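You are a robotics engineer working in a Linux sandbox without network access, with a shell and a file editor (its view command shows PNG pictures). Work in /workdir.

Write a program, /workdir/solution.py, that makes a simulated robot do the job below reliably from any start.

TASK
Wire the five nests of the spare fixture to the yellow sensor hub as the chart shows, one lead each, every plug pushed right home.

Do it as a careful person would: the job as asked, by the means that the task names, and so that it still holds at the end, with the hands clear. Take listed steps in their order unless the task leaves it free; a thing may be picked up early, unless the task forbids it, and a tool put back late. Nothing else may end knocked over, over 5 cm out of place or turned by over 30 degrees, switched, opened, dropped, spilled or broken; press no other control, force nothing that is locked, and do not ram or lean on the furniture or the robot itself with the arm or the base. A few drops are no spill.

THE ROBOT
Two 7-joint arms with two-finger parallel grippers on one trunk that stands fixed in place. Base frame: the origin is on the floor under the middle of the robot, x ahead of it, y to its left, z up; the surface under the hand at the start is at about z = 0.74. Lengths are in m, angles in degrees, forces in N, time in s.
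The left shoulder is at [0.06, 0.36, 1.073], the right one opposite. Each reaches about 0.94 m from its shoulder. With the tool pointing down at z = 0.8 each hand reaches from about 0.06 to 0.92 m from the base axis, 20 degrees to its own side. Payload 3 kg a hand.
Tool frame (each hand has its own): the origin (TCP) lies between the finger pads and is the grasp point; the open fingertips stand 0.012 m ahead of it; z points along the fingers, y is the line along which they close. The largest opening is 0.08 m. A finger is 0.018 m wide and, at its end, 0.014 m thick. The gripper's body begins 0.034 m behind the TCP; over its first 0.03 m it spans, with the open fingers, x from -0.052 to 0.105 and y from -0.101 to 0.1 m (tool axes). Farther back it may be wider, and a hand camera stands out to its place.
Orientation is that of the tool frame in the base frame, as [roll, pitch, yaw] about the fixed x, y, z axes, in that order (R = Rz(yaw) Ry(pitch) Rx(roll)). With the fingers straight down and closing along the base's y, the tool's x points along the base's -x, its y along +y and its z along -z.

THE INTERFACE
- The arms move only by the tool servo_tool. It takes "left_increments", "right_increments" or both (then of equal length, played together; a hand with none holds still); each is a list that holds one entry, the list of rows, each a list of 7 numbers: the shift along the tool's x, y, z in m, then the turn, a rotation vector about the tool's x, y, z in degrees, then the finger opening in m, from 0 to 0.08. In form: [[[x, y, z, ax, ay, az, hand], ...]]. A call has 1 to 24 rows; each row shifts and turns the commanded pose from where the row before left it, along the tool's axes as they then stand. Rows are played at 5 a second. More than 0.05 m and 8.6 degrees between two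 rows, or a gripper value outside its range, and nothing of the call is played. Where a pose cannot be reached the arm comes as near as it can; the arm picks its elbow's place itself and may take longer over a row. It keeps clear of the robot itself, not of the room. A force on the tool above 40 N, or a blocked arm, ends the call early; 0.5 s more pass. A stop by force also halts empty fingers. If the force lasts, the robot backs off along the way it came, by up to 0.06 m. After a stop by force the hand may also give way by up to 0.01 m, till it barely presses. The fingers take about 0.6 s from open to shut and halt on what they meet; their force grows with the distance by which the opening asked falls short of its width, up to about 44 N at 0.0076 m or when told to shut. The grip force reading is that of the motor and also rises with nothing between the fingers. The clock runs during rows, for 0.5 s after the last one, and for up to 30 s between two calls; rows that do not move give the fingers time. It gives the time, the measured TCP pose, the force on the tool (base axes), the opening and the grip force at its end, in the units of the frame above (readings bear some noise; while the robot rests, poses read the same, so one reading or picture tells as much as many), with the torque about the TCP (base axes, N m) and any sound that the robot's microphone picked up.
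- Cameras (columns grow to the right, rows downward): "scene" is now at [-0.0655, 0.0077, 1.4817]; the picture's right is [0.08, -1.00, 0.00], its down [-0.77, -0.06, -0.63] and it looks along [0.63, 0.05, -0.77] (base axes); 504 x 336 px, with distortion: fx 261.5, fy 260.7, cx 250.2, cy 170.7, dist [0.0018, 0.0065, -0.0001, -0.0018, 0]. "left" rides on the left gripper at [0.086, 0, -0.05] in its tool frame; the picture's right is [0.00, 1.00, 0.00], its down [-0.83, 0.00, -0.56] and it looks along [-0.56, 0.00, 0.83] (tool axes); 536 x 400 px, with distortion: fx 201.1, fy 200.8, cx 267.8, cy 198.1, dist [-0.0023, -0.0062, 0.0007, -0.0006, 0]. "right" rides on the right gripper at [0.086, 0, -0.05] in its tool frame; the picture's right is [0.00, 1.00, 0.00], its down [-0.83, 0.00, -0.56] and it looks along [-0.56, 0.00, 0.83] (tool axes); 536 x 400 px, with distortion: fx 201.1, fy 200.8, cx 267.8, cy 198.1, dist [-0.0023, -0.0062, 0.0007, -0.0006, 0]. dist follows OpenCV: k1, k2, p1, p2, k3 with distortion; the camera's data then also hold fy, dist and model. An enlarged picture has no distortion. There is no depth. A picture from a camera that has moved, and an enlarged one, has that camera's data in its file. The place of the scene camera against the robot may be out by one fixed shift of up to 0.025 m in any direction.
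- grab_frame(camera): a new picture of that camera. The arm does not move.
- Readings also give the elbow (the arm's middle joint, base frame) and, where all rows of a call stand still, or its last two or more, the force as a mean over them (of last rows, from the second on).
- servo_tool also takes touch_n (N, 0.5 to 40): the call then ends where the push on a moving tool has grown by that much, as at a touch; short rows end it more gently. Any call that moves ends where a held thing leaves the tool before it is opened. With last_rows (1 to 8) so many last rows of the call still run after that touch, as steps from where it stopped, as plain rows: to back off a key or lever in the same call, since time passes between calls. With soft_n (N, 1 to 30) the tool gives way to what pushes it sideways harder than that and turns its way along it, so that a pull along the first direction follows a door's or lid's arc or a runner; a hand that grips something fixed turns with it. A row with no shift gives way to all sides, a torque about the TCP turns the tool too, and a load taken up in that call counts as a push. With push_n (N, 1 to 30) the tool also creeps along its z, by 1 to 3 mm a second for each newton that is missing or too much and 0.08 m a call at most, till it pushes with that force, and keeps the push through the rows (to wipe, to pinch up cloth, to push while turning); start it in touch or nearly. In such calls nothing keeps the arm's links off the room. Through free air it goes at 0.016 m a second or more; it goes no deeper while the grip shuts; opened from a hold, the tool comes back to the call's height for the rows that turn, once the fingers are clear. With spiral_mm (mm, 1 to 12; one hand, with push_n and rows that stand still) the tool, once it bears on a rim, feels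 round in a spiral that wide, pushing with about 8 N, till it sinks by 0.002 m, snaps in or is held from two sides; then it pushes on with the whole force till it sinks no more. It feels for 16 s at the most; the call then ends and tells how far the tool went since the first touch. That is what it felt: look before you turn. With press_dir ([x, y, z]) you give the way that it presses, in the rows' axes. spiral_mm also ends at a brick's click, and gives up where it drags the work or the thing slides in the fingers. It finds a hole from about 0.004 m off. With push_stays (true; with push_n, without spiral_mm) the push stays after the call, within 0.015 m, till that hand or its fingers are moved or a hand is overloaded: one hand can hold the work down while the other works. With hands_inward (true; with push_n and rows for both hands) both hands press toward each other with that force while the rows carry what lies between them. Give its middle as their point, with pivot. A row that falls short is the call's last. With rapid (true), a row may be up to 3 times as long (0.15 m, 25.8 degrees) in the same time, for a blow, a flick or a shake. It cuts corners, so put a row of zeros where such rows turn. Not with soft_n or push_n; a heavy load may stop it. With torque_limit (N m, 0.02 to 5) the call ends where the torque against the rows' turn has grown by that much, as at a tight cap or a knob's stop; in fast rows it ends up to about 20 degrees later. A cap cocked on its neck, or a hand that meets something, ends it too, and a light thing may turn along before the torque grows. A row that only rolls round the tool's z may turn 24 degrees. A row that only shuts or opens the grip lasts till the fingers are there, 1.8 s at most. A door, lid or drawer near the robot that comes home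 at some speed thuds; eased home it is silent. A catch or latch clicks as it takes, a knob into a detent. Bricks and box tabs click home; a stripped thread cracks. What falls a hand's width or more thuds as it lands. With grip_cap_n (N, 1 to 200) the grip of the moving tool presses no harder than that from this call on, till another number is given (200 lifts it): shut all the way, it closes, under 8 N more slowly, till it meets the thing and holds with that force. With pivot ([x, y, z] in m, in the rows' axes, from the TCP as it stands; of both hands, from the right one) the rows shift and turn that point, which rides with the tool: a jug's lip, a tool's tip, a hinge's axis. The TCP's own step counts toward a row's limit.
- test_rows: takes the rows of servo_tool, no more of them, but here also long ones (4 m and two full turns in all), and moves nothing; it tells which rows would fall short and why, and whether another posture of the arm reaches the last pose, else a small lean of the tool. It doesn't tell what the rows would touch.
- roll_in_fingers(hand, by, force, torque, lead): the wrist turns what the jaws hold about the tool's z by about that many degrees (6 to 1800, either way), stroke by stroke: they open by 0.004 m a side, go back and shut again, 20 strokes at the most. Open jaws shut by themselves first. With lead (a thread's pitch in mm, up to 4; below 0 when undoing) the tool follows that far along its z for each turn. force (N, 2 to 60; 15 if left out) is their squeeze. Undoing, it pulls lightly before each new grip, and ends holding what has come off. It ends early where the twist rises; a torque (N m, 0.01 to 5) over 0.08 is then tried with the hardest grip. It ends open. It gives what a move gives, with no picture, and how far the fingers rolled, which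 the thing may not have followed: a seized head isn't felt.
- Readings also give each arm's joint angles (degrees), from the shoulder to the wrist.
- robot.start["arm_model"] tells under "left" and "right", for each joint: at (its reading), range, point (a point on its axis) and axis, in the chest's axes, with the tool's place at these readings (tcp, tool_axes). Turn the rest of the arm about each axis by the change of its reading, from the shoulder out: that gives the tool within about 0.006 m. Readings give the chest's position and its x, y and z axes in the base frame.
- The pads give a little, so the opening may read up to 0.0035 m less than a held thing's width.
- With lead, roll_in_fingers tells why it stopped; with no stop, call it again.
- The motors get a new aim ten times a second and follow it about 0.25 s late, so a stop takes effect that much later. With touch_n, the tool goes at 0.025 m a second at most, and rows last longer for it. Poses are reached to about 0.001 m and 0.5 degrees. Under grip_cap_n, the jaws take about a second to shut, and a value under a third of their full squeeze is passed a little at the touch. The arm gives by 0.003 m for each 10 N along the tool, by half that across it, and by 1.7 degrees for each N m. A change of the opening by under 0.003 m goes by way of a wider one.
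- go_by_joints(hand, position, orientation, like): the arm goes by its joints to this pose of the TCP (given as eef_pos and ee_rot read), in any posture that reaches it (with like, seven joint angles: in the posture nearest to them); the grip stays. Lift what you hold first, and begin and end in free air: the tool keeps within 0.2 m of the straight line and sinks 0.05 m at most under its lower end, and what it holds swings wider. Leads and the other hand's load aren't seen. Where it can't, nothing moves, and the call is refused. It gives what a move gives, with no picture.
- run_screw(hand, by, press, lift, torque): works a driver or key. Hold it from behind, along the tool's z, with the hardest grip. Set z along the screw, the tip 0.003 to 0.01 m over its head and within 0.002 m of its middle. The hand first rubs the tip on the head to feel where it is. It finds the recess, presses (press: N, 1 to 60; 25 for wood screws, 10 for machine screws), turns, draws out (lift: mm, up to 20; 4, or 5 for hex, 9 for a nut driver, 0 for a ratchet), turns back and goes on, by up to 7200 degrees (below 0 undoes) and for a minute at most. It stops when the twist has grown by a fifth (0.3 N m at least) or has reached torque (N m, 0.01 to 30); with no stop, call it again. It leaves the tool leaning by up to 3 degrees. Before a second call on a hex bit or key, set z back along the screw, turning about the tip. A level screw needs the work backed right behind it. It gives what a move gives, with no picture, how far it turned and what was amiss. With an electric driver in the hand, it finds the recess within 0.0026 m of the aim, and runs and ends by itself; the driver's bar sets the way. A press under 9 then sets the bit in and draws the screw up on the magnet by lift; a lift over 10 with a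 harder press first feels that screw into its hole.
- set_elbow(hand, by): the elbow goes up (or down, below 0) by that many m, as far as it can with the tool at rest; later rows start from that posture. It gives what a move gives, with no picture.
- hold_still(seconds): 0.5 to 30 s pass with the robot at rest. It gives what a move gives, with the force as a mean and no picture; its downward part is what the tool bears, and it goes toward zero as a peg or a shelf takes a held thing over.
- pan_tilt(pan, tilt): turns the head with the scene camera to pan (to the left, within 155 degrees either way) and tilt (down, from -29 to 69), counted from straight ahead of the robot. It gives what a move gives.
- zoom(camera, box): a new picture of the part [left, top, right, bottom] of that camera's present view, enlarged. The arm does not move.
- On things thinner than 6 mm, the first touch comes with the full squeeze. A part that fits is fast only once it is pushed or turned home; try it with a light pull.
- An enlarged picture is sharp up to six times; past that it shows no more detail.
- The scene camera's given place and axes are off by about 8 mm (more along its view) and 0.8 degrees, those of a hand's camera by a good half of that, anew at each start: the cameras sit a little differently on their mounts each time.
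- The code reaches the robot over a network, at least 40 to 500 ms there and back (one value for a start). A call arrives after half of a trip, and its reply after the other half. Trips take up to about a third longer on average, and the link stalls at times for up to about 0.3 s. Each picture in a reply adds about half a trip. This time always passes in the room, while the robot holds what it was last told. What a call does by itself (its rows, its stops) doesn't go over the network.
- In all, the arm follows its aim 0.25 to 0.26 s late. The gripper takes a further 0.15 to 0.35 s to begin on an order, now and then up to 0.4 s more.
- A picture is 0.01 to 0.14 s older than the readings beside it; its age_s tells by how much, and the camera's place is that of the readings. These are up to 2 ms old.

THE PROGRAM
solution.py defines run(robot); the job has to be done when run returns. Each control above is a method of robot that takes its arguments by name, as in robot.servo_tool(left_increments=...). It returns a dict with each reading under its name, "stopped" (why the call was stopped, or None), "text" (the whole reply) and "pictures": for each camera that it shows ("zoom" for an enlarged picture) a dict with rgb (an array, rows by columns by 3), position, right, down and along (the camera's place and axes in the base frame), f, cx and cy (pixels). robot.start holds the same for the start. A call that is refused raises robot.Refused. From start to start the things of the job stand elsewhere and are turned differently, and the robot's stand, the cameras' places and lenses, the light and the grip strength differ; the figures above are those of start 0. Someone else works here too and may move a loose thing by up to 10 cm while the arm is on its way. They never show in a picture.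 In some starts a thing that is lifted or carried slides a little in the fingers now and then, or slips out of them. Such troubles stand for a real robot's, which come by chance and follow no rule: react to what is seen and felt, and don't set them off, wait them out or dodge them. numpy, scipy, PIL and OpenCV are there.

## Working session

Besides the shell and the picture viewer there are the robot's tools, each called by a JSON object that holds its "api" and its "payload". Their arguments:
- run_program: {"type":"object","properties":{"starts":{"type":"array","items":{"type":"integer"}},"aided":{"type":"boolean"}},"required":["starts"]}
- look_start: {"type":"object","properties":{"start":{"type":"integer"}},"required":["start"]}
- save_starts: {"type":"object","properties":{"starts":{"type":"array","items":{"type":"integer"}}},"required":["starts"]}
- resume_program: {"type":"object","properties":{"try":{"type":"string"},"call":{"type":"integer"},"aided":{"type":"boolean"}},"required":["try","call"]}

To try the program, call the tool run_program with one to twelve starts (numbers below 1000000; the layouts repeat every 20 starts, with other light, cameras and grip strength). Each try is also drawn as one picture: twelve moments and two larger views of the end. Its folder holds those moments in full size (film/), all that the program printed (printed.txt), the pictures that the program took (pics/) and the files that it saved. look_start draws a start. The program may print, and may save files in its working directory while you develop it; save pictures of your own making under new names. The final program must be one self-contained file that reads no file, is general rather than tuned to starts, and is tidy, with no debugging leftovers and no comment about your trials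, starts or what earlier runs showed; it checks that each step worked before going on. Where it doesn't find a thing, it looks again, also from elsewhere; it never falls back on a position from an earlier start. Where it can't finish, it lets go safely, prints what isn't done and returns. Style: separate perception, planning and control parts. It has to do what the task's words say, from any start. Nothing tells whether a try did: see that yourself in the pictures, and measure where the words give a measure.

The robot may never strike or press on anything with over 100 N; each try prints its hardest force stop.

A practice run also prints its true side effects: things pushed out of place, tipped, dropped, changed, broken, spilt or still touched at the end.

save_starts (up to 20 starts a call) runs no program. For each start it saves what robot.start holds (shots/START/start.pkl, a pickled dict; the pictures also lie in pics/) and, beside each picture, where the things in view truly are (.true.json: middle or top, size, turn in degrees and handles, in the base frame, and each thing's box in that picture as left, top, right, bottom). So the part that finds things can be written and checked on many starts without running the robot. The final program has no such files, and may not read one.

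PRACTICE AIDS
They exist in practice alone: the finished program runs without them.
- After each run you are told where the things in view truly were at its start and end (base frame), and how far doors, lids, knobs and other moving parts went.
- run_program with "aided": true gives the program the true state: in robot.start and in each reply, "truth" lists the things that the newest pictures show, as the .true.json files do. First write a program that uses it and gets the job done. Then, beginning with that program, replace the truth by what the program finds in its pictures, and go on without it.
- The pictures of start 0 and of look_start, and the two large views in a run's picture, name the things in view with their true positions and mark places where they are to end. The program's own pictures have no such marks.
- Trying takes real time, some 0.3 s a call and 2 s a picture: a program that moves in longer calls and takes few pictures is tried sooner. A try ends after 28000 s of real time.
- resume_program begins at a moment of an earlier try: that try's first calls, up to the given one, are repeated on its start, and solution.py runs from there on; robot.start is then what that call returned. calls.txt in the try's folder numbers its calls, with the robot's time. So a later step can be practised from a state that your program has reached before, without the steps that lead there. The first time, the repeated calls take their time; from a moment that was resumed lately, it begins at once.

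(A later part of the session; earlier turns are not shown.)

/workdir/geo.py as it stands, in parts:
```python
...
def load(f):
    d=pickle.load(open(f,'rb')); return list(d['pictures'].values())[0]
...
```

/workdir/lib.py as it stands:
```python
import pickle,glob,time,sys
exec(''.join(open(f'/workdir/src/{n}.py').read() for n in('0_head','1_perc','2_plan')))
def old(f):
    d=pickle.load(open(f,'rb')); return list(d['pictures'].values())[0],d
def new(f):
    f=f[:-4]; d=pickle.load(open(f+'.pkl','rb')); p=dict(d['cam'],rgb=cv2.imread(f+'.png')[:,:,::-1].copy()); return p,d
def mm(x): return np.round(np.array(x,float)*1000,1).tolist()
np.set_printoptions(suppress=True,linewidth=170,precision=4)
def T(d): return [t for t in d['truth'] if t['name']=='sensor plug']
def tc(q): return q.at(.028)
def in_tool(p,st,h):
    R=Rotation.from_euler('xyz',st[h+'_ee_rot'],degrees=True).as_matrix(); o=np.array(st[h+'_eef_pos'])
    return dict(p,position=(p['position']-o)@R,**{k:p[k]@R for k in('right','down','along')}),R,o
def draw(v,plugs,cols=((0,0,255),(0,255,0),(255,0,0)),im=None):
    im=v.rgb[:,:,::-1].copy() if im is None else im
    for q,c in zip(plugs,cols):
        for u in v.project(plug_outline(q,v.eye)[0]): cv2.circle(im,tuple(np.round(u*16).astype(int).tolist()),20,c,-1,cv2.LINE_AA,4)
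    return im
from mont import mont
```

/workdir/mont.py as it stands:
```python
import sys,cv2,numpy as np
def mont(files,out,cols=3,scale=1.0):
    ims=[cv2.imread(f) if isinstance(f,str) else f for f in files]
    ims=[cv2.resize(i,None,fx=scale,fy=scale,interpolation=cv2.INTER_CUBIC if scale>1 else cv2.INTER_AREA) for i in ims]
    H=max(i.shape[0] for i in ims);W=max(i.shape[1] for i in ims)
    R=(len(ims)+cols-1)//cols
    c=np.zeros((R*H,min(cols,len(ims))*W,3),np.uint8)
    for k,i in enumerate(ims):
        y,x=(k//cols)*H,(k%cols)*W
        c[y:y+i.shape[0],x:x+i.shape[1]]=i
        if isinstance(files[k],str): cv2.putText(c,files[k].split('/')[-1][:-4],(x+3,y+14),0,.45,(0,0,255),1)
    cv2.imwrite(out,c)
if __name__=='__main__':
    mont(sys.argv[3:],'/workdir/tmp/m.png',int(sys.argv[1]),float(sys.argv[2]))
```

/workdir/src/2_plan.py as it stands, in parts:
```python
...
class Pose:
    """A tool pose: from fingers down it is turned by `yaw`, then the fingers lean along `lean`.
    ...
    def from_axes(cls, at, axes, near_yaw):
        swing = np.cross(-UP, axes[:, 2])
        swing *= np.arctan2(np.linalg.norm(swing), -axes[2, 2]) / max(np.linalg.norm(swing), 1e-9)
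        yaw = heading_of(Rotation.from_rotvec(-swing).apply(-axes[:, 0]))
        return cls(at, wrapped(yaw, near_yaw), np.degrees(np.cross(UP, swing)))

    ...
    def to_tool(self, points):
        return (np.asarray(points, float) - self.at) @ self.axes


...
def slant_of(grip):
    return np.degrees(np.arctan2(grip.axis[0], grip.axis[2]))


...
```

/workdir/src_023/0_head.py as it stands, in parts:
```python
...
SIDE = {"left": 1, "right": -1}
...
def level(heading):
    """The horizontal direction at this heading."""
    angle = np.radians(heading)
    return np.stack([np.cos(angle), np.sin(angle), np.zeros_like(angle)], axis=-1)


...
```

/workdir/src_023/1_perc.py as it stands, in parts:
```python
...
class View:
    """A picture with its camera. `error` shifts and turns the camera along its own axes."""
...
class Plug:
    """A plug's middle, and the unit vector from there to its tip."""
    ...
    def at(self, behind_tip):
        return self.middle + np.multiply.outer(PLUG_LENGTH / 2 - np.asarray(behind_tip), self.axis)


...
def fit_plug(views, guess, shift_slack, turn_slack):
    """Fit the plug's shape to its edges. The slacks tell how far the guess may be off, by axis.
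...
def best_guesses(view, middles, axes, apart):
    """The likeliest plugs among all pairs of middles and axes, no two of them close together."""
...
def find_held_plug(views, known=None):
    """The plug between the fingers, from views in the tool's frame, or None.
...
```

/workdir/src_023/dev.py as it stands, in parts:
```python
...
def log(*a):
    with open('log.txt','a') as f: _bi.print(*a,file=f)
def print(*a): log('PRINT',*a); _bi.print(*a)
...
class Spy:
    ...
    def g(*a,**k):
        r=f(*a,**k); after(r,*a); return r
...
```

```bash
cd /workdir && sed -n 138,262p runs/024_start93/log.txt | cut -c1-165 | grep -v "^#.*steady" | sed "s/'//g" | grep -v "push_home\|withdraw"
```

```text
 HELD 0196 right [4.0, 0.9, 11.8] slant 28.5 tilt 12 true [5.6, 0.1, 11.8] tilt 12
#198 t405.3 hand_over/glide  L21 [578,358,1212] F[0,0,0] g13.8 J[65,-47,-61,129,-1,46,-152] R21 [579,99,1210] F[1,0,0] g14.3 J[1,4,40,110,29,22,-137]
#199 t410.3 hand_over/glide  L22 [529,206,1079] F[0,0,0] g13.8 J[83,-49,-75,146,42,32,-110] R22 [605,261,1440] F[0,0,-1] g14.3 J[29,33,32,53,-27,28,-169]
#200 t411.9 hand_over/grip  L3 [529,206,1079] F[0,-1,0] g25.9 J[83,-49,-75,145,42,32,-109]
#202 t415.7 hand_over/grip  L3 [529,206,1079] F[0,0,0] g79.9 J[83,-49,-75,145,42,32,-109]
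#204 t419.6 catch/sight_plug/glide  L11 [529,328,1106] F[0,0,0] g79.9 J[61,-22,-62,126,11,70,-82]
 HANG 0206 [522.6, 215.1, 1047.5] err[-0.4, -8.9, -1.5] ax[0.05, 0.02] exp[529.9, 205.8, 1055.5] 
#207 t423.0 catch/glide  L4 [531,289,1072] F[-1,0,0] g79.9 J[65,-18,-63,130,16,64,-83]
 HANG 0209 [533.7, 215.3, 1048.3] err[0.8, -0.5, 0.3] ax[0.08, 0.16] 
 HANG 0211 [526.1, 220.3, 1048.6] err[1.2, -0.5, -0.4] ax[0.06, 0.17] 
 HANG 0213 [525.2, 221.3, 1048.6] err[1.3, -0.5, -0.3] ax[0.05, 0.17] 
 HANG 0215 [530.6, 217.5, 1048.4] err[0.7, -0.3, 0.4] ax[0.07, 0.16] 
 HANG 0217 [531.3, 216.9, 1048.4] err[0.4, 0.1, 0.4] ax[0.07, 0.16] 
 HANG 0219 [528.4, 219.0, 1048.5] err[1.4, -0.9, 0.5] ax[0.06, 0.16] 
#220 t434.4 catch/glide  L10 [552,219,1060] F[1,0,0] g79.9 J[71,-5,-61,124,20,64,-79]
#221 t437.4 catch/glide  L8 [530,217,1060] F[0,0,0] g31.9 J[70,-12,-59,128,14,62,-74]
#222 t439.0 catch/grip  L3 [530,217,1060] F[0,0,-1] g13.9 J[70,-12,-59,128,14,62,-74]
 HELD 0224 left [-2.4, 0.9, 15.9] slant 25.4 tilt 11 true [-2.5, 0.3, 15.8] tilt 13
#225 t442.4 catch/grip  L3 [530,217,1060] F[0,-1,1] g79.8 J[70,-12,-59,128,14,62,-74]
#226 t445.0 catch/glide  L10 [538,288,1073] F[0,0,1] g79.8 J[65,-15,-61,126,10,66,-78]
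PRINT nest 2 to hub A: the caught plug does not lie well in the fingers
#228 t448.6 catch/park/glide  L10 [450,502,1102] F[0,0,0] g79.8 J[37,-39,-49,137,-29,73,-84]
#229 t450.6 catch/park go_by_joints{hand: left} L0 [450,500,1100] F[1,0,0] g79.8 J[-6,-25,-11,139,-5,65,-105]
#231 t454.1 catch/sight_plug/glide  L9 [528,328,1198] F[0,0,-1] g79.8 J[3,-11,-10,114,27,88,-90]
 HANG 0233 None [([0.529, 0.22, 1.046], 11)]
#234 t458.0 catch/sight_plug/glide  L6 [461,357,1087] F[0,-1,0] g79.8 J[1,-19,-12,137,25,76,-99]
 HANG 0236 [532.2, 210.9, 1046.4] err[3.3, -9.1, -0.6] ax[0.13, 0.0] exp[529.9, 205.8, 1055.5] 
#237 t462.3 catch/glide  L8 [542,286,1072] F[1,-1,0] g79.8 J[6,-5,-8,126,31,70,-95]
 HANG 0239 [529.5, 219.0, 1047.4] err[0.6, -0.9, 0.4] ax[0.06, 0.17] 
 HANG 0241 [529.5, 219.1, 1047.4] err[0.6, -0.7, 0.4] ax[0.06, 0.16] 
 HANG 0243 [529.5, 219.0, 1047.4] err[0.6, -0.8, 0.4] ax[0.06, 0.16] 
#244 t469.1 catch/glide  L9 [551,220,1056] F[1,0,0] g79.8 J[10,-2,-2,124,25,65,-83]
#245 t472.1 catch/glide  L8 [530,217,1056] F[0,0,0] g32.0 J[11,-5,-1,128,25,64,-83]
#246 t474.0 catch/grip  L3 [530,217,1056] F[0,0,0] g13.6 J[11,-5,-1,128,25,64,-83]
 HELD 0248 left [-8.0, -0.3, 11.2] slant 32.7 tilt 13 true [-9.9, -0.3, 12.5] tilt 11
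#249 t477.4 catch/grip  L3 [530,217,1056] F[-1,0,0] g79.5 J[11,-5,-1,128,25,64,-83]
#250 t480.0 catch/glide  L10 [538,293,1069] F[0,0,-1] g79.5 J[6,-6,-6,126,22,70,-89]
PRINT nest 2 to hub A: the caught plug does not lie well in the fingers
#252 t483.6 catch/park/glide  L10 [451,500,1101] F[0,0,1] g79.5 J[-4,-25,-13,139,-6,65,-105]
#253 t486.0 catch/sight_plug/glide  L9 [463,356,1088] F[0,0,0] g79.5 J[4,-19,-15,137,24,75,-98]
 HANG 0255 [528.4, 200.1, 1046.3] err[3.5, -13.8, -1.7] ax[0.07, 0.03] exp[529.9, 205.8, 1055.5] 
#256 t490.2 catch/glide  L8 [539,274,1071] F[0,0,1] g79.5 J[10,-6,-10,127,31,69,-94]
 HANG 0258 [528.7, 213.9, 1047.5] err[-0.3, -1.0, 0.5] ax[0.05, 0.16] 
 HANG 0260 [532.2, 223.1, 1047.4] err[1.2, -0.7, 0.5] ax[0.06, 0.17] 
 HANG 0262 [529.5, 222.6, 1047.5] err[1.5, -0.2, 0.5] ax[0.06, 0.17] 
 HANG 0264 [528.1, 215.9, 1047.6] err[0.1, 0.1, -0.4] ax[0.05, 0.16] 
 HANG 0266 [530.9, 216.3, 1047.5] err[0.9, -0.6, 0.5] ax[0.06, 0.16] 
 HANG 0268 [530.8, 221.5, 1047.5] err[1.9, -0.3, 0.5] ax[0.06, 0.17] 
 HANG 0270 [528.0, 218.2, 1047.6] err[1.0, -0.6, -0.4] ax[0.05, 0.16] 
 HANG 0272 [529.8, 219.0, 1047.5] err[0.9, -0.9, 0.5] ax[0.06, 0.16] 
#273 t507.3 catch/glide  L7 [549,223,1056] F[-1,0,0] g79.5 J[13,-3,-5,124,25,65,-83]
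#274 t510.1 catch/glide  L8 [528,219,1054] F[-1,0,0] g31.9 J[14,-6,-5,129,25,64,-83]
#275 t511.7 catch/grip  L3 [528,219,1054] F[0,1,0] g13.8 J[14,-6,-5,129,25,64,-83]
 HELD 0277 left [-0.8, 0.2, 16.0] slant 28.3 tilt 12 true [-9.7, -0.3, 10.8] tilt 10
#279 t518.4 carry/glide  L14 [580,359,1180] F[-1,0,0] g13.7 J[38,-11,-38,112,4,74,-41] R14 [581,97,1180] F[0,-1,0] g14.3 J[0,14,43,96,6,49,-168]
#280 t521.2 carry/glide  L11 [513,213,1072] F[0,0,0] g13.7 J[33,-17,-14,139,-9,48,25] R11 [622,4,1071] F[1,0,-1] g14.3 J[8,31,31,77,-10,83,-141]
#281 t523.0 carry/glide  L6 [513,213,951] F[0,0,1] g13.7 J[31,-5,-14,148,-11,26,27] R6 [623,4,965] F[1,1,-1] g14.3 J[11,50,30,62,-6,95,-143]
#282 t523.9 plug_in/glide  R2 [624,3,944] F[0,-1,0] g14.3 J[10,50,29,64,-7,93,-143]
#285 t526.7 plug_in/glide  R5 [619,5,876] F[0,0,0] g14.3 J[10,54,29,68,-7,85,-143]
 HELD 0287 right [4.4, 0.7, 11.6] slant 29.0 tilt 1 true [4.7, 0.5, 11.8] tilt 1
   TEXT the right tool went since the first touch: [-0.0021, -0.0008, -0.0119]
   TEXT heard: snap
   TEXT stopped in row 8 (right hand): it sank and bears again, or is held from two sides; the commanded pose is now the measured one
   TEXT stopped in row 6 (right hand): touch
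#308 t578.4 plug_in/glide  L13 [525,27,946] F[0,0,0] g13.3 J[40,8,-5,133,-47,20,77]
#311 t581.1 plug_in/glide  L5 [525,28,877] F[-1,0,0] g13.3 J[43,18,-10,131,-62,14,92]
 HELD 0313 left [-10.8, 0.3, 11.6] slant 31.8 tilt 8 true [-10.2, -0.1, 12.2] tilt 8
#314 t584.0 plug_in/rise/glide  L4 [526,28,960] F[0,0,0] g13.3 J[39,7,-4,133,-46,21,76]
PRINT nest 2 to hub A: the plug has shifted in the fingers
#316 t587.2 unplug/glide  L8 [513,211,949] F[0,-1,0] g13.3 J[28,-5,-10,148,-11,25,27]
#317 t592.6 unplug/glide  R23 [655,-4,1039] F[0,0,0] g35.7 J[23,60,12,27,3,115,-146]
   TEXT right hand out of reach, approached as far as the arm can: row 21 (row 21: the arm is stretched; short by 0.005 m and 1.0 degrees)
#319 t595.1 unplug/glide  R2 [653,2,1036] F[0,0,0] g35.7 J[23,61,12,26,3,116,-147]
#320 t597.7 unplug/glide  R10 [652,3,897] F[-1,-1,0] g35.7 J[19,56,14,55,1,92,-149]
#322 t602.5 unplug/glide {touch_n: 8} R12 [654,4,838] F[0,-1,1] g35.7 J[20,63,14,53,0,89,-150]
#323 t605.4 unplug/glide {touch_n: 8} R9 [621,-4,813] F[2,1,1] g35.7 J[18,55,15,70,0,78,-150]
#324 t606.7 unplug/glide {touch_n: 8} R3 [621,3,804] F[0,0,1] g35.7 J[19,57,15,68,0,78,-150]
#325 t608.3 unplug/grip  R3 [621,3,804] F[0,-1,0] g14.0 J[19,57,15,68,0,78,-150]
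#326 t611.1 unplug/glide  R11 [620,3,834] F[0,0,0] g14.0 J[18,54,15,70,0,80,-150]
   TEXT heard: pop
#327 t617.3 unplug/rise/glide {touch_n: 5} R13 [619,2,961] F[1,0,-1] g14.0 J[17,45,18,67,1,92,-147]
 HELD 0328 right [3.7, 0.6, 12.6] slant 25.6 tilt 2 true [4.0, 0.2, 13.6] tilt 1
#330 t620.8 hand_over/glide  L20 [517,223,972] F[-1,0,0] g0.2 J[29,-8,-13,148,-5,26,8] R20 [615,11,980] F[0,0,2] g14.0 J[16,40,18,73,3,85,-146]
   TEXT heard: thud
   TEXT stopped in row 8 (left hand): the held thing left the tool; the commanded pose is now the measured one
PRINT nest 2 to hub A: a move ended early: stopped in row 8 (left hand): the held thing left the tool; the commanded pose is now the measured one
#333 t624.1 hold_up/park/rise/glide  L3 [520,222,1032] F[0,1,0] g0.2 J[28,-14,-12,144,-6,36,9]
#334 t628.7 hold_up/park/glide  L20 [450,500,1100] F[0,0,0] g80.2 J[28,-33,-41,138,-23,69,-89]
#335 t630.5 hold_up/park go_by_joints{hand: left} L0 [450,500,1100] F[0,0,-1] g80.2 J[-6,-25,-11,139,-5,65,-105]
#337 t636.6 hold_up/lift/glide {touch_n: 5} R11 [616,11,1079] F[1,0,-1] g14.0 J[16,38,20,61,3,99,-143]
#338 t646.2 hold_up/lift/glide {touch_n: 5} R21 [600,10,1281] F[0,0,0] g14.0 J[20,6,19,87,-19,68,-134]
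#339 t649.4 hold_up/glide  R13 [602,134,1361] F[0,0,0] g14.0 J[21,12,24,78,-13,46,-154]
#340 t652.6 hold_up/glide  R13 [607,260,1441] F[0,0,-1] g14.0 J[31,32,28,53,-22,27,-171]
#341 t654.9 catch/sight_plug/glide  L9 [530,327,1107] F[0,-1,0] g80.2 J[4,-9,-10,124,28,77,-96]
 HANG 0343 [583.7, 231.4, 1019.8] err[3.3, -8.7, -4.2] ax[-0.39, -0.12] exp[529.9, 205.8, 1055.5] 
#344 t659.2 catch/glide  L7 [592,305,1046] F[0,1,0] g80.2 J[5,4,-9,118,32,70,-98]
 HANG 0346 [581.2, 239.3, 1024.6] err[0.9, -0.9, 0.6] ax[-0.33, -0.22] 
 HANG 0348 [581.3, 240.0, 1024.7] err[1.0, -0.2, 0.8] ax[-0.33, -0.23] 
 HANG 0350 [581.3, 239.9, 1024.7] err[0.9, -0.3, 0.8] ax[-0.33, -0.23] 
#351 t665.7 catch/glide  L8 [605,248,1032] F[0,0,1] g80.2 J[6,7,-6,118,46,68,-103]
#352 t668.5 catch/glide  L8 [584,244,1033] F[0,1,1] g31.7 J[6,4,-6,123,46,67,-103]
#353 t670.1 catch/grip  L3 [584,244,1033] F[0,0,0] g14.2 J[6,4,-6,123,46,67,-103]
 HELD 0355 left [6.5, 0.9, 11.2] slant 31.9 tilt 13 true [2.8, -0.1, 13.4] tilt 19
#357 t676.0 carry/glide  L14 [579,358,1180] F[0,0,-1] g14.2 J[1,-9,-8,114,20,73,-52] R14 [579,97,1181] F[0,0,-1] g14.0 J[7,11,33,98,10,47,-170]
#358 t678.8 carry/glide  L11 [515,213,1071] F[0,0,0] g14.2 J[2,-17,16,139,2,47,16] R11 [619,2,1070] F[0,0,0] g14.0 J[13,29,23,79,-5,82,-143]
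#359 t680.6 carry/glide  L6 [516,215,949] F[0,0,0] g14.2 J[0,-4,18,148,-5,25,23] R6 [620,3,965] F[0,0,0] g14.0 J[13,44,23,69,-2,90,-145]
#360 t681.5 plug_in/glide  R2 [621,3,946] F[0,0,-1] g14.0 J[13,46,23,70,-3,88,-145]
#363 t684.3 plug_in/glide  R5 [620,6,876] F[0,0,-1] g14.0 J[14,51,23,71,-4,81,-145]
 HELD 0365 right [3.4, 0.6, 12.7] slant 26.1 tilt 1 true [4.0, 0.3, 13.7] tilt 1
```

```bash
cd /workdir && cat > t16.py <<'EOF'
from lib import *
rows=[]
for f in sorted(glob.glob('runs/02[0-9]_*/p/*catch-in_fingers*pkl')):
    run=f.split('/p/')[0]; n=int(f.split('/p/')[1][:4]); h=f[:-4].split('_')[-1]
    L=open(run+'/log.txt').read().split('\n')
    i=[k for k,l in enumerate(L) if l.startswith(f' HELD {n:04d}')][0]
    hang=[l for l in L[max(i-22,0):i] if l.startswith(' HANG') and 'ax[' in l and 'exp' not in l][-3:]
    if not hang: continue
    if np.linalg.norm(eval(hang[-1].split('err')[1].split(' ax')[0]))>12: continue
    ax=np.median([eval(l.split('ax')[1]) for l in hang],0)
    d=pickle.load(open(f,'rb')); st=d['state']; R=Rotation.from_euler('xyz',st[h+'_ee_rot'],degrees=True).as_matrix()
    if not T(d): continue
    P=Pose.from_axes(st[h+'_eef_pos'],R,-80*SIDE[h]); yaw=-80*SIDE[h]
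    ahead=level(yaw); side=np.sign(P.lean@level(yaw+90)); across=side*level(yaw+90)
    tilt=np.degrees(np.arcsin(ax@ahead[:2])); lat=np.degrees(np.arcsin(ax@across[:2]))
    t=min(T(d),key=lambda t:np.linalg.norm(t['centre']-P.at)); q=P.to_tool(t['centre'])*1000
    sl=L[i].split('slant ')[1].split()[0] if 'slant' in L[i] else 'nan'
    bad=any('does not lie well' in l for l in L[i+1:i+4])
    rows.append((P.lean@ahead,tilt,lat,*q,float(sl),st[h+'_finger_gap']*1000,P.at[1]*SIDE[h]>0,side*SIDE[h],bad,run[5:]+f'/{n}'))
rows.sort()
A=np.array([r[:11] for r in rows],float); print(len(A),A[:,10].sum())
for near in (0,1):
  for sd in (-1,1):
    for lo,hi in((0,22),(22,24),(24,26),(26,28),(28,31),(31,60)):
        m=(A[:,0]>=lo)&(A[:,0]<hi)&(A[:,8]==near)&(A[:,9]==sd); g=m&(A[:,7]>5)
        if g.any(): print('near',near,'side',sd,lo,hi,'n',m.sum(),'bad',int(A[m,10].sum()),'x',A[g,3].mean().round(1),A[g,3].std().round(1),A[g,3].min().round(),'z',A[g,5].mean().round(1),A[g,5].std().round(1),'slant',A[g,6].mean().round(1),A[g,6].std().round(1))
for r in rows:
    if r[0]<23.5 or r[10]: print(np.round(r[:8]).astype(int).tolist() if r[6]==r[6] else np.round(r[:8]).tolist(),'near' if r[8] else 'far',int(r[9]),'BAD' if r[10] else '',r[11])
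EOF
python3 t16.py
```

```text
430 24.0
near 0 side -1 0 22 n 8 bad 0 x 4.5 3.1 -0.0 z 11.7 1.2 slant 27.7 1.8
near 0 side -1 22 24 n 5 bad 0 x 5.7 1.8 2.0 z 11.8 1.3 slant 26.7 3.3
near 0 side -1 24 26 n 6 bad 0 x 3.8 1.9 2.0 z 13.8 0.4 slant 24.4 2.8
near 0 side -1 26 28 n 32 bad 0 x 5.7 1.0 4.0 z 12.8 1.1 slant 27.3 1.6
near 0 side -1 28 31 n 73 bad 7 x 5.7 1.5 1.0 z 13.9 2.0 slant 27.4 2.1
near 0 side -1 31 60 n 10 bad 2 x 3.3 1.6 1.0 z 16.2 3.2 slant 26.0 1.0
near 0 side 1 0 22 n 2 bad 1 x 4.0 0.0 4.0 z 10.3 0.0 slant 29.9 0.0
near 0 side 1 22 24 n 7 bad 0 x 3.7 2.7 -2.0 z 12.7 1.9 slant 25.4 2.7
near 0 side 1 24 26 n 2 bad 0 x 3.6 1.6 2.0 z 14.6 0.9 slant 24.3 1.1
near 0 side 1 26 28 n 31 bad 0 x 6.1 1.0 4.0 z 12.1 1.1 slant 28.5 1.7
near 0 side 1 28 31 n 32 bad 0 x 6.1 1.1 4.0 z 12.2 1.3 slant 28.1 1.9
near 0 side 1 31 60 n 19 bad 0 x 5.1 1.6 2.0 z 14.0 1.7 slant 26.6 1.7
near 1 side -1 0 22 n 13 bad 7 x 0.9 7.5 -10.0 z 12.3 1.6 slant 27.9 2.5
near 1 side -1 22 24 n 5 bad 0 x 5.3 0.6 5.0 z 11.0 1.1 slant 25.9 0.8
near 1 side -1 24 26 n 22 bad 1 x 4.5 3.3 -9.0 z 12.2 1.5 slant 26.2 1.7
near 1 side -1 26 28 n 47 bad 1 x 5.7 1.3 1.0 z 12.1 1.2 slant 26.5 1.6
near 1 side -1 28 31 n 17 bad 1 x 4.6 3.1 -4.0 z 12.9 1.8 slant 27.1 2.1
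near 1 side -1 31 60 n 6 bad 1 x 5.3 3.9 -1.0 z 13.7 2.1 slant 32.6 10.3
near 1 side 1 0 22 n 8 bad 1 x 4.1 2.7 -2.0 z 12.1 1.5 slant 26.1 2.3
near 1 side 1 22 24 n 2 bad 0 x 2.7 1.2 1.0 z 11.7 0.7 slant 24.4 1.5
near 1 side 1 24 26 n 12 bad 0 x 4.9 2.3 2.0 z 13.1 1.6 slant 25.9 3.4
near 1 side 1 26 28 n 14 bad 1 x 6.2 2.3 3.0 z 12.8 1.8 slant 27.7 3.5
near 1 side 1 28 31 n 48 bad 0 x 5.8 1.9 -0.0 z 13.6 1.4 slant 26.8 2.0
near 1 side 1 31 60 n 9 bad 1 x 5.2 4.9 1.0 z 12.9 2.5 slant 26.4 3.9
[18, -11, -7, 4, 0, 13, 28, 14] near 1  020_start38/117
[18, -11, 17, 2, -1, 13, 25, 14] near -1  020_start38/233
[18, -11, 11, 8, 0, 10, 29, 14] far -1  024_start81/333
[18.0, -21.0, 7.0, -21.0, -17.0, 18.0, nan, 0.0] far 1 BAD 023_start62/964
[18, -14, -5, 4, 0, 9, 28, 14] near 1  024_start98/134
[18, -21, -9, -20, -2, 19, 5, 0] near 1 BAD 020_start38/100
[18, -13, 9, 0, 0, 12, 30, 14] far -1  023_start66/76
[18, -11, 13, 6, -1, 10, 27, 14] far -1  020_start21/185
[19, -11, 0, 4, -1, 10, 30, 14] far 1  024_start82/745
[19, -9, 17, 10, 0, 12, 30, 14] near -1  020_start31/361
[20, -8, -6, -2, 0, 16, 25, 14] near -1 BAD 024_start93/224
[20, -8, -5, -10, 0, 13, 33, 14] near -1 BAD 024_start93/248
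[20, -8, -5, -10, 0, 11, 28, 14] near -1  024_start93/277
[21, -8, 0, 3, 0, 11, 24, 14] far -1  024_start93/702
[21, -8, -4, 4, -1, 13, 21, 14] near 1  024_start88/466
[21, -9, -3, 7, 0, 12, 28, 14] near 1  023_start66/98
[21.0, -8.0, -10.0, -9.0, 19.0, 18.0, nan, 0.0] near -1 BAD 024_start82/461
[21.0, -8.0, -11.0, -1.0, 19.0, 16.0, nan, 0.0] near -1 BAD 023_start62/503
[21, -8, 0, -2, -1, 14, 25, 14] near 1  023_start60/591
[21, -8, -7, 11, 0, 10, 30, 14] near -1  024_start82/789
[21.0, -7.0, -11.0, -1.0, 19.0, 17.0, nan, 0.0] near -1 BAD 023_start62/458
[21.0, -8.0, -10.0, -17.0, 8.0, 15.0, nan, 0.0] near -1 BAD 024_start82/482
[21, -8, -11, -28, 20, 13, -4, 0] near -1 BAD 024_start82/505
[21, -7, 3, 6, 0, 12, 26, 14] near -1  021_start33/98
[22, -7, 2, 7, 0, 12, 27, 14] near 1  024_start82/220
[22, -7, 5, 7, 0, 13, 29, 14] far -1  020_start33/76
[22, -7, -3, 5, 0, 11, 25, 14] near 1  020_start33/98
[22, -7, 5, 7, 0, 13, 29, 14] far -1  021_start33/76
[22, -7, 2, 0, 0, 13, 26, 14] near -1  024_start93/98
[22, -7, 7, 0, 0, 13, 28, 14] far -1  023_start62/603
[22, -7, 5, 5, -1, 12, 27, 14] far -1  024_start88/444
[22, -7, 1, 5, 0, 10, 26, 14] near -1  021_start27/219
[22, -7, 1, -2, -1, 17, 20, 14] far 1  020_start37/76
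[22, -6, -6, 3, -1, 13, 24, 14] far 1  022_start32/125
[23, -7, 1, 5, 0, 13, 25, 14] near -1  023_start67/330
[23, -7, 4, 7, 0, 12, 30, 14] far -1  020_start28/412
[23, -6, 4, 6, 0, 12, 26, 14] far -1  020_start32/192
[23, -7, -4, 6, 0, 12, 28, 14] far 1  024_start93/196
[23, -6, -2, 4, 1, 14, 27, 14] far 1  023_start62/312
[23, -6, 4, 6, 0, 11, 27, 14] far -1  020_start39/559
[23, -6, -4, 1, 0, 12, 23, 14] near 1  020_start33/219
[23, -6, -1, 4, 0, 11, 26, 14] near 1  024_start93/748
[23, -6, -1, 6, 0, 11, 26, 14] far 1  020_start33/430
[26, -3, 4, -9, 0, 15, 27, 14] near -1 BAD 020_start22/104
[27, -2, -16, 13, 1, 9, 40, 14] near 1 BAD 020_start21/207
[27, -2, 2, -22, 3, 23, 51, 0] near -1 BAD 020_start39/334
[29, -2, 1, -42, -8, 51, -17, 0] far -1 BAD 020_start31/720
[29, -2, 1, -42, -6, 51, 2, 0] far -1 BAD 020_start31/737
[29, 0, -1, -48, -7, 56, 17, 0] far -1 BAD 020_start31/564
[29.0, -0.0, -1.0, -47.0, -8.0, 57.0, nan, 0.0] far -1 BAD 020_start31/581
[29, -2, 1, -42, -8, 52, -14, 0] far -1 BAD 020_start31/703
[29.0, -0.0, -1.0, -47.0, -7.0, 56.0, nan, 0.0] far -1 BAD 020_start31/598
[29, 0, 24, 5, 0, 22, 29, 14] far -1 BAD 023_start76/786
[30, 1, 4, -4, -1, 17, 25, 14] near -1 BAD 023_start69/125
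[41, -7, -11, 10, -1, 11, 55, 14] near -1 BAD 023_start62/543
[52, 22, -2, 2, 1, 22, 26, 13] far -1 BAD 023_start76/644
[53, 25, -2, 2, 0, 21, 27, 14] far -1 BAD 023_start76/673
[56, 26, -19, 18, -1, 9, 36, 13] near 1 BAD 020_start28/862
```

```bash
cd /workdir && cat lib.py; nproc; grep -h "HELD" runs/02[0-4]_*/log.txt | python3 -c "
import sys,re,numpy as np
D=[]
for l in sys.stdin:
    m=re.search(r'HELD (\d+) \w+ (\[.*?\]) slant.*true (\[.*?\])',l)
    if m:
        a,t=[np.array(eval(g)) for g in m.groups()[1:]]
        if abs(t[1])<3 and np.linalg.norm(t)<40:
            D.append(np.linalg.norm(a-t))
            if D[-1]>4: print(l.strip())
print(len(D),np.percentile(D,[50,90,99]))
"
```

```text
import pickle,glob,time,sys
exec(''.join(open(f'/workdir/src/{n}.py').read() for n in('0_head','1_perc','2_plan')))
def old(f):
    d=pickle.load(open(f,'rb')); return list(d['pictures'].values())[0],d
def new(f):
    f=f[:-4]; d=pickle.load(open(f+'.pkl','rb')); p=dict(d['cam'],rgb=cv2.imread(f+'.png')[:,:,::-1].copy()); return p,d
def mm(x): return np.round(np.array(x,float)*1000,1).tolist()
np.set_printoptions(suppress=True,linewidth=170,precision=4)
def T(d): return [t for t in d['truth'] if t['name']=='sensor plug']
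def tc(q): return q.at(.028)
def in_tool(p,st,h):
    R=Rotation.from_euler('xyz',st[h+'_ee_rot'],degrees=True).as_matrix(); o=np.array(st[h+'_eef_pos'])
    return dict(p,position=(p['position']-o)@R,**{k:p[k]@R for k in('right','down','along')}),R,o
def draw(v,plugs,cols=((0,0,255),(0,255,0),(255,0,0)),im=None):
    im=v.rgb[:,:,::-1].copy() if im is None else im
    for q,c in zip(plugs,cols):
        for u in v.project(plug_outline(q,v.eye)[0]): cv2.circle(im,tuple(np.round(u*16).astype(int).tolist()),20,c,-1,cv2.LINE_AA,4)
    return im
from mont import mont
2
HELD 0100 left [13.4, -0.1, -1.4] slant 4.9 tilt 19 true [-20.4, -1.7, 19.3] tilt 14
HELD 0334 left [14.5, -0.3, 7.3] slant 50.7 tilt 25 true [-21.8, 2.6, 23.1] tilt 2
HELD 0277 left [-0.8, 0.2, 16.0] slant 28.3 tilt 12 true [-9.7, -0.3, 10.8] tilt 10
HELD 0355 left [6.5, 0.9, 11.2] slant 31.9 tilt 13 true [2.8, -0.1, 13.4] tilt 19
HELD 0389 left [6.3, 0.7, 11.3] slant 32.6 tilt 3 true [2.7, -0.2, 13.2] tilt 4
848 [1.02956301 1.70293864 2.92140601]
```

```bash
cd /workdir && cat > t17.py <<'EOF'
from lib import *
ims=[]
for run,n in (('024_start93',277),('024_start93',248),('024_start93',355),('024_start93',389),('020_start38',100),('024_start82',505)):
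    f=glob.glob(f'runs/{run}/p/{n:04d}*png')[0]; p,d=new(f); h=f[:-4].split('_')[-1]
    err=pickle.load(open(f'runs/{run}/bench.pkl','rb'))[2][h]
    pt,R,o=in_tool(p,d['state'],h); v=View(pt,err)
    t=min(T(d),key=lambda t:np.linalg.norm(t['centre']-o)); q=(t['centre']-o)@R
    print(run,n,'true',mm(q))
    res=[]
    axes=[np.array([np.sin(s),0,np.cos(s)]) for s in np.radians((16,24,32))]
    for x in(-.011,-.005,.002,.008):
        for z in (.008,.012,.016):
            for a in axes[1:]:
                pl,sh=fit_plug([v],Plug(np.array([x,0,z]),a),(0.01,0.002,0.01),(3,12,3)); res.append((sh,mm(tc(pl)),round(slant_of(pl)),x,z,pl))
    res.sort(key=lambda r:-r[0])
    for r in res[:4]: print('   ',round(r[0],2),*r[1:5])
    g=find_held_plug([v]); print('  now',g and (mm(tc(g)),round(slant_of(g)),fit_plug([v],g,(0.0001,)*3,(.1,)*3)[1]))
    ims.append(draw(v,[res[0][5]]+([g] if g else [])))
cv2.imwrite('tmp/m.png',np.vstack([np.hstack(ims[:3]),np.hstack(ims[3:])]))
EOF
python3 t17.py
```

```text
024_start93 277 true [-9.7, -0.3, 10.8]
    0.7 [-7.5, 0.6, 10.1] 32 -0.005 0.008
    0.65 [-10.3, -0.2, 11.4] 27 -0.011 0.008
    0.62 [-6.7, 0.1, 9.8] 33 -0.011 0.008
    0.6 [4.4, 0.6, 15.2] 28 0.008 0.012
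  now ([-0.5, 0.3, 15.6], 28, np.float64(0.575))
024_start93 248 true [-9.9, -0.3, 12.5]
    0.78 [-8.5, 0.7, 11.6] 32 -0.005 0.012
    0.72 [-14.8, 0.4, 13.8] 16 -0.011 0.008
    0.68 [-7.8, 0.3, 11.3] 33 -0.005 0.012
    0.68 [4.9, 0.6, 15.7] 29 0.002 0.016
  now ([-8.5, 0.7, 11.6], 32, np.float64(0.875))
024_start93 355 true [2.8, -0.1, 13.4]
    0.9 [4.0, 0.8, 12.7] 22 0.008 0.008
    0.9 [7.0, 1.1, 11.4] 32 0.008 0.012
    0.88 [3.1, 0.8, 13.0] 25 -0.011 0.012
    0.88 [4.0, 0.8, 12.7] 22 -0.005 0.016
  now ([7.0, 1.1, 11.4], 32, np.float64(0.9))
024_start93 389 true [2.7, -0.2, 13.2]
    0.85 [2.8, 0.7, 12.7] 25 -0.011 0.012
    0.85 [2.8, 0.7, 12.7] 25 -0.005 0.012
    0.85 [2.8, 0.7, 12.7] 25 -0.005 0.016
    0.85 [2.9, 0.7, 12.7] 25 0.002 0.012
  now ([3.5, 0.7, 12.5], 23, np.float64(0.85))
020_start38 100 true [-20.4, -1.7, 19.3]
    0.6 [14.3, -0.5, -2.5] 4 -0.005 0.008
    0.55 [13.2, -0.7, -1.0] 4 -0.005 0.008
    0.55 [15.1, 0.7, 11.7] 15 0.008 0.016
    0.52 [-6.1, 2.4, 15.9] 20 -0.011 0.016
  now ([14.3, -0.5, -2.5], 4, np.float64(0.575))
024_start82 505 true [-28.2, 20.4, 13.3]
    0.55 [27.0, -1.1, 4.4] 4 0.008 0.016
    0.48 [20.3, -1.2, 5.4] -4 0.002 0.016
    0.45 [18.2, -0.9, -5.1] 20 0.008 0.008
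    0.45 [25.0, -1.2, 4.5] 0 0.008 0.016
  now ([20.3, -1.2, 5.4], -4, np.float64(0.475))
```

View /workdir/tmp/m.png

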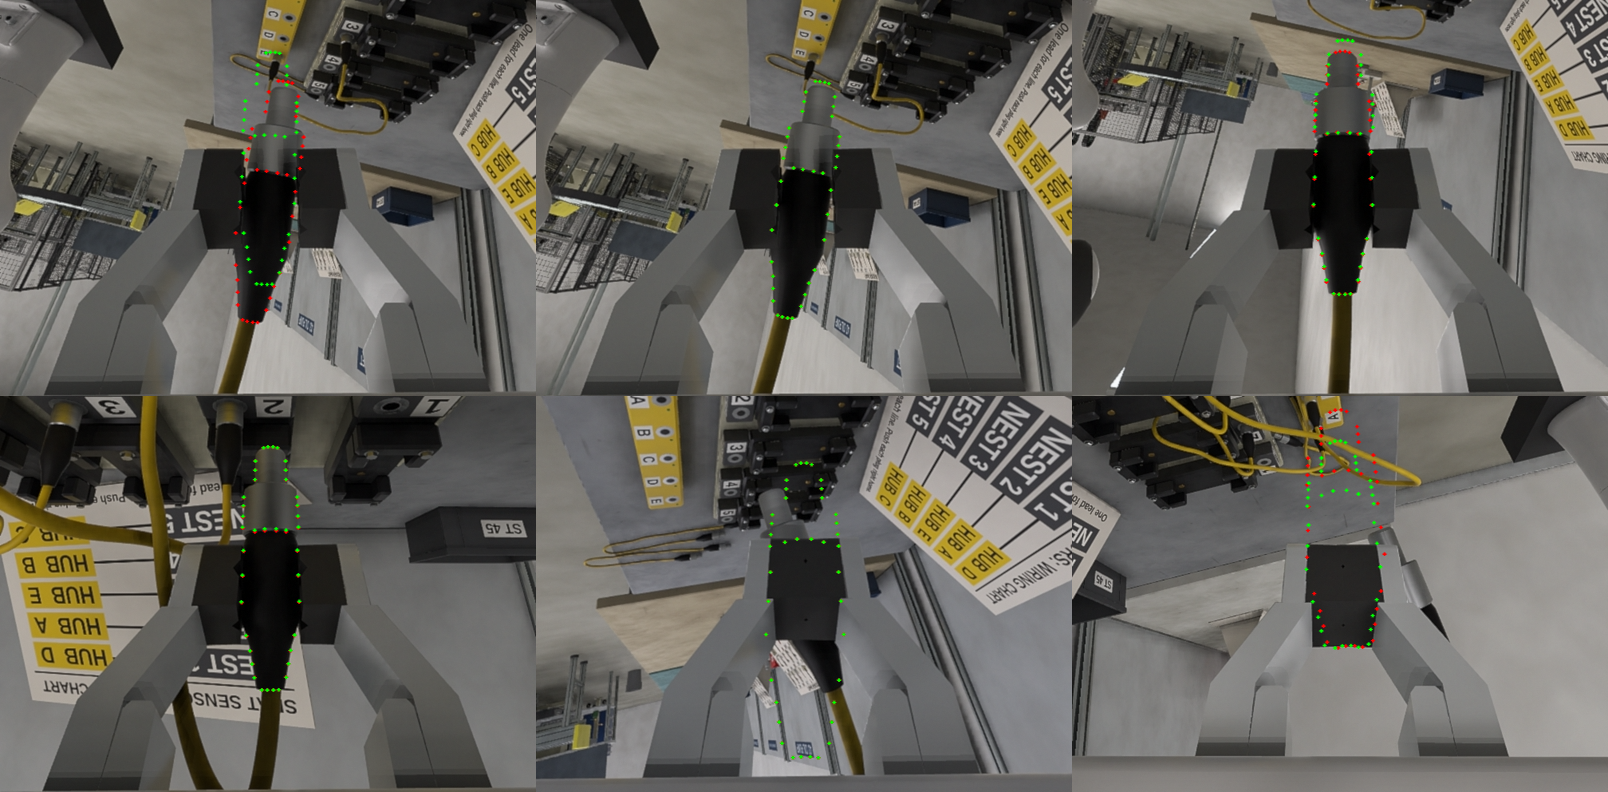

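```bash
cd /workdir && cat > t18.py <<'EOF'
from lib import *
from multiprocessing import Pool
def cands(v):
    middles = np.stack(np.meshgrid(np.arange(-0.014, 0.021, 0.002), np.arange(-0.001, 0.0011, 0.001), np.arange(-0.004, 0.027, 0.0015)), -1).reshape(-1, 3)
    axes = [np.array([np.sin(slant), 0, np.cos(slant)]) for slant in np.radians((8, 16, 24, 32, 40))]
    g = [guess for axis in axes for guess in best_guesses(v, middles, [axis], 1)]
    g += [Plug(np.array([x, 0, depth]), axes[2]) for x in (-0.005, 0.002) for depth in (0.008, 0.012, 0.016)]
    e=[Plug(np.array([x, 0, depth]), axes[3]) for x in (-0.011,-0.005,0.008) for depth in (0.008, 0.013)]
    return g,e
def one(f):
    p,d=new(f); h=f[:-4].split('_')[-1]; run=f.split('/p/')[0]
    if not d['truth'] or not T(d) or d['state'][h+'_finger_gap']<.0115: return None
    err=pickle.load(open(f'{run}/bench.pkl','rb'))[2][h]
    pt,R,o=in_tool(p,d['state'],h); v=View(pt,err)
    t=min(T(d),key=lambda t:np.linalg.norm(t['centre']-o)); q=(t['centre']-o)@R
    g,e=cands(v)
    F=[fit_plug([v],x,(0.01,0.002,0.01),(3,12,3)) for x in g+e]
    a=max(F[:len(g)],key=lambda x:x[1]); b=max(F,key=lambda x:x[1])
    return f,a[1],np.linalg.norm(tc(a[0])-q)*1000,b[1],np.linalg.norm(tc(b[0])-q)*1000
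fs=sorted(glob.glob('runs/02[234]_*/p/*catch-in_fingers*png'))
with Pool(2) as P: R=[r for r in P.map(one,fs) if r]
A=np.array([r[1:] for r in R]); print(len(A)); print(np.percentile(A,[0,1,5,25,50,90,99,100],axis=0).round(2))
for r in R:
    if r[1]<.7 or r[2]>3 or r[4]>3: print(r[0][5:25],np.round(r[1:],2))
EOF
OMP_NUM_THREADS=1 timeout 560 python3 t18.py
```

```text
255
[[ 0.57  0.15  0.7   0.15]
 [ 0.81  0.23  0.82  0.23]
 [ 0.9   0.46  0.9   0.45]
 [ 0.95  0.82  0.95  0.81]
 [ 0.98  1.06  0.98  1.06]
 [ 1.    1.96  1.    1.96]
 [ 1.    3.57  1.    3.1 ]
 [ 1.   10.33  1.    4.79]]
024_start83/p/0316_c [0.98 4.03 0.98 4.03]
024_start88/p/0220_c [0.98 3.04 0.98 3.04]
024_start93/p/0277_c [ 0.57 10.33  0.7   2.51]
024_start93/p/0355_c [0.9  4.79 0.9  4.79]
024_start99/p/0556_c [0.95 3.18 0.95 3.18]
```

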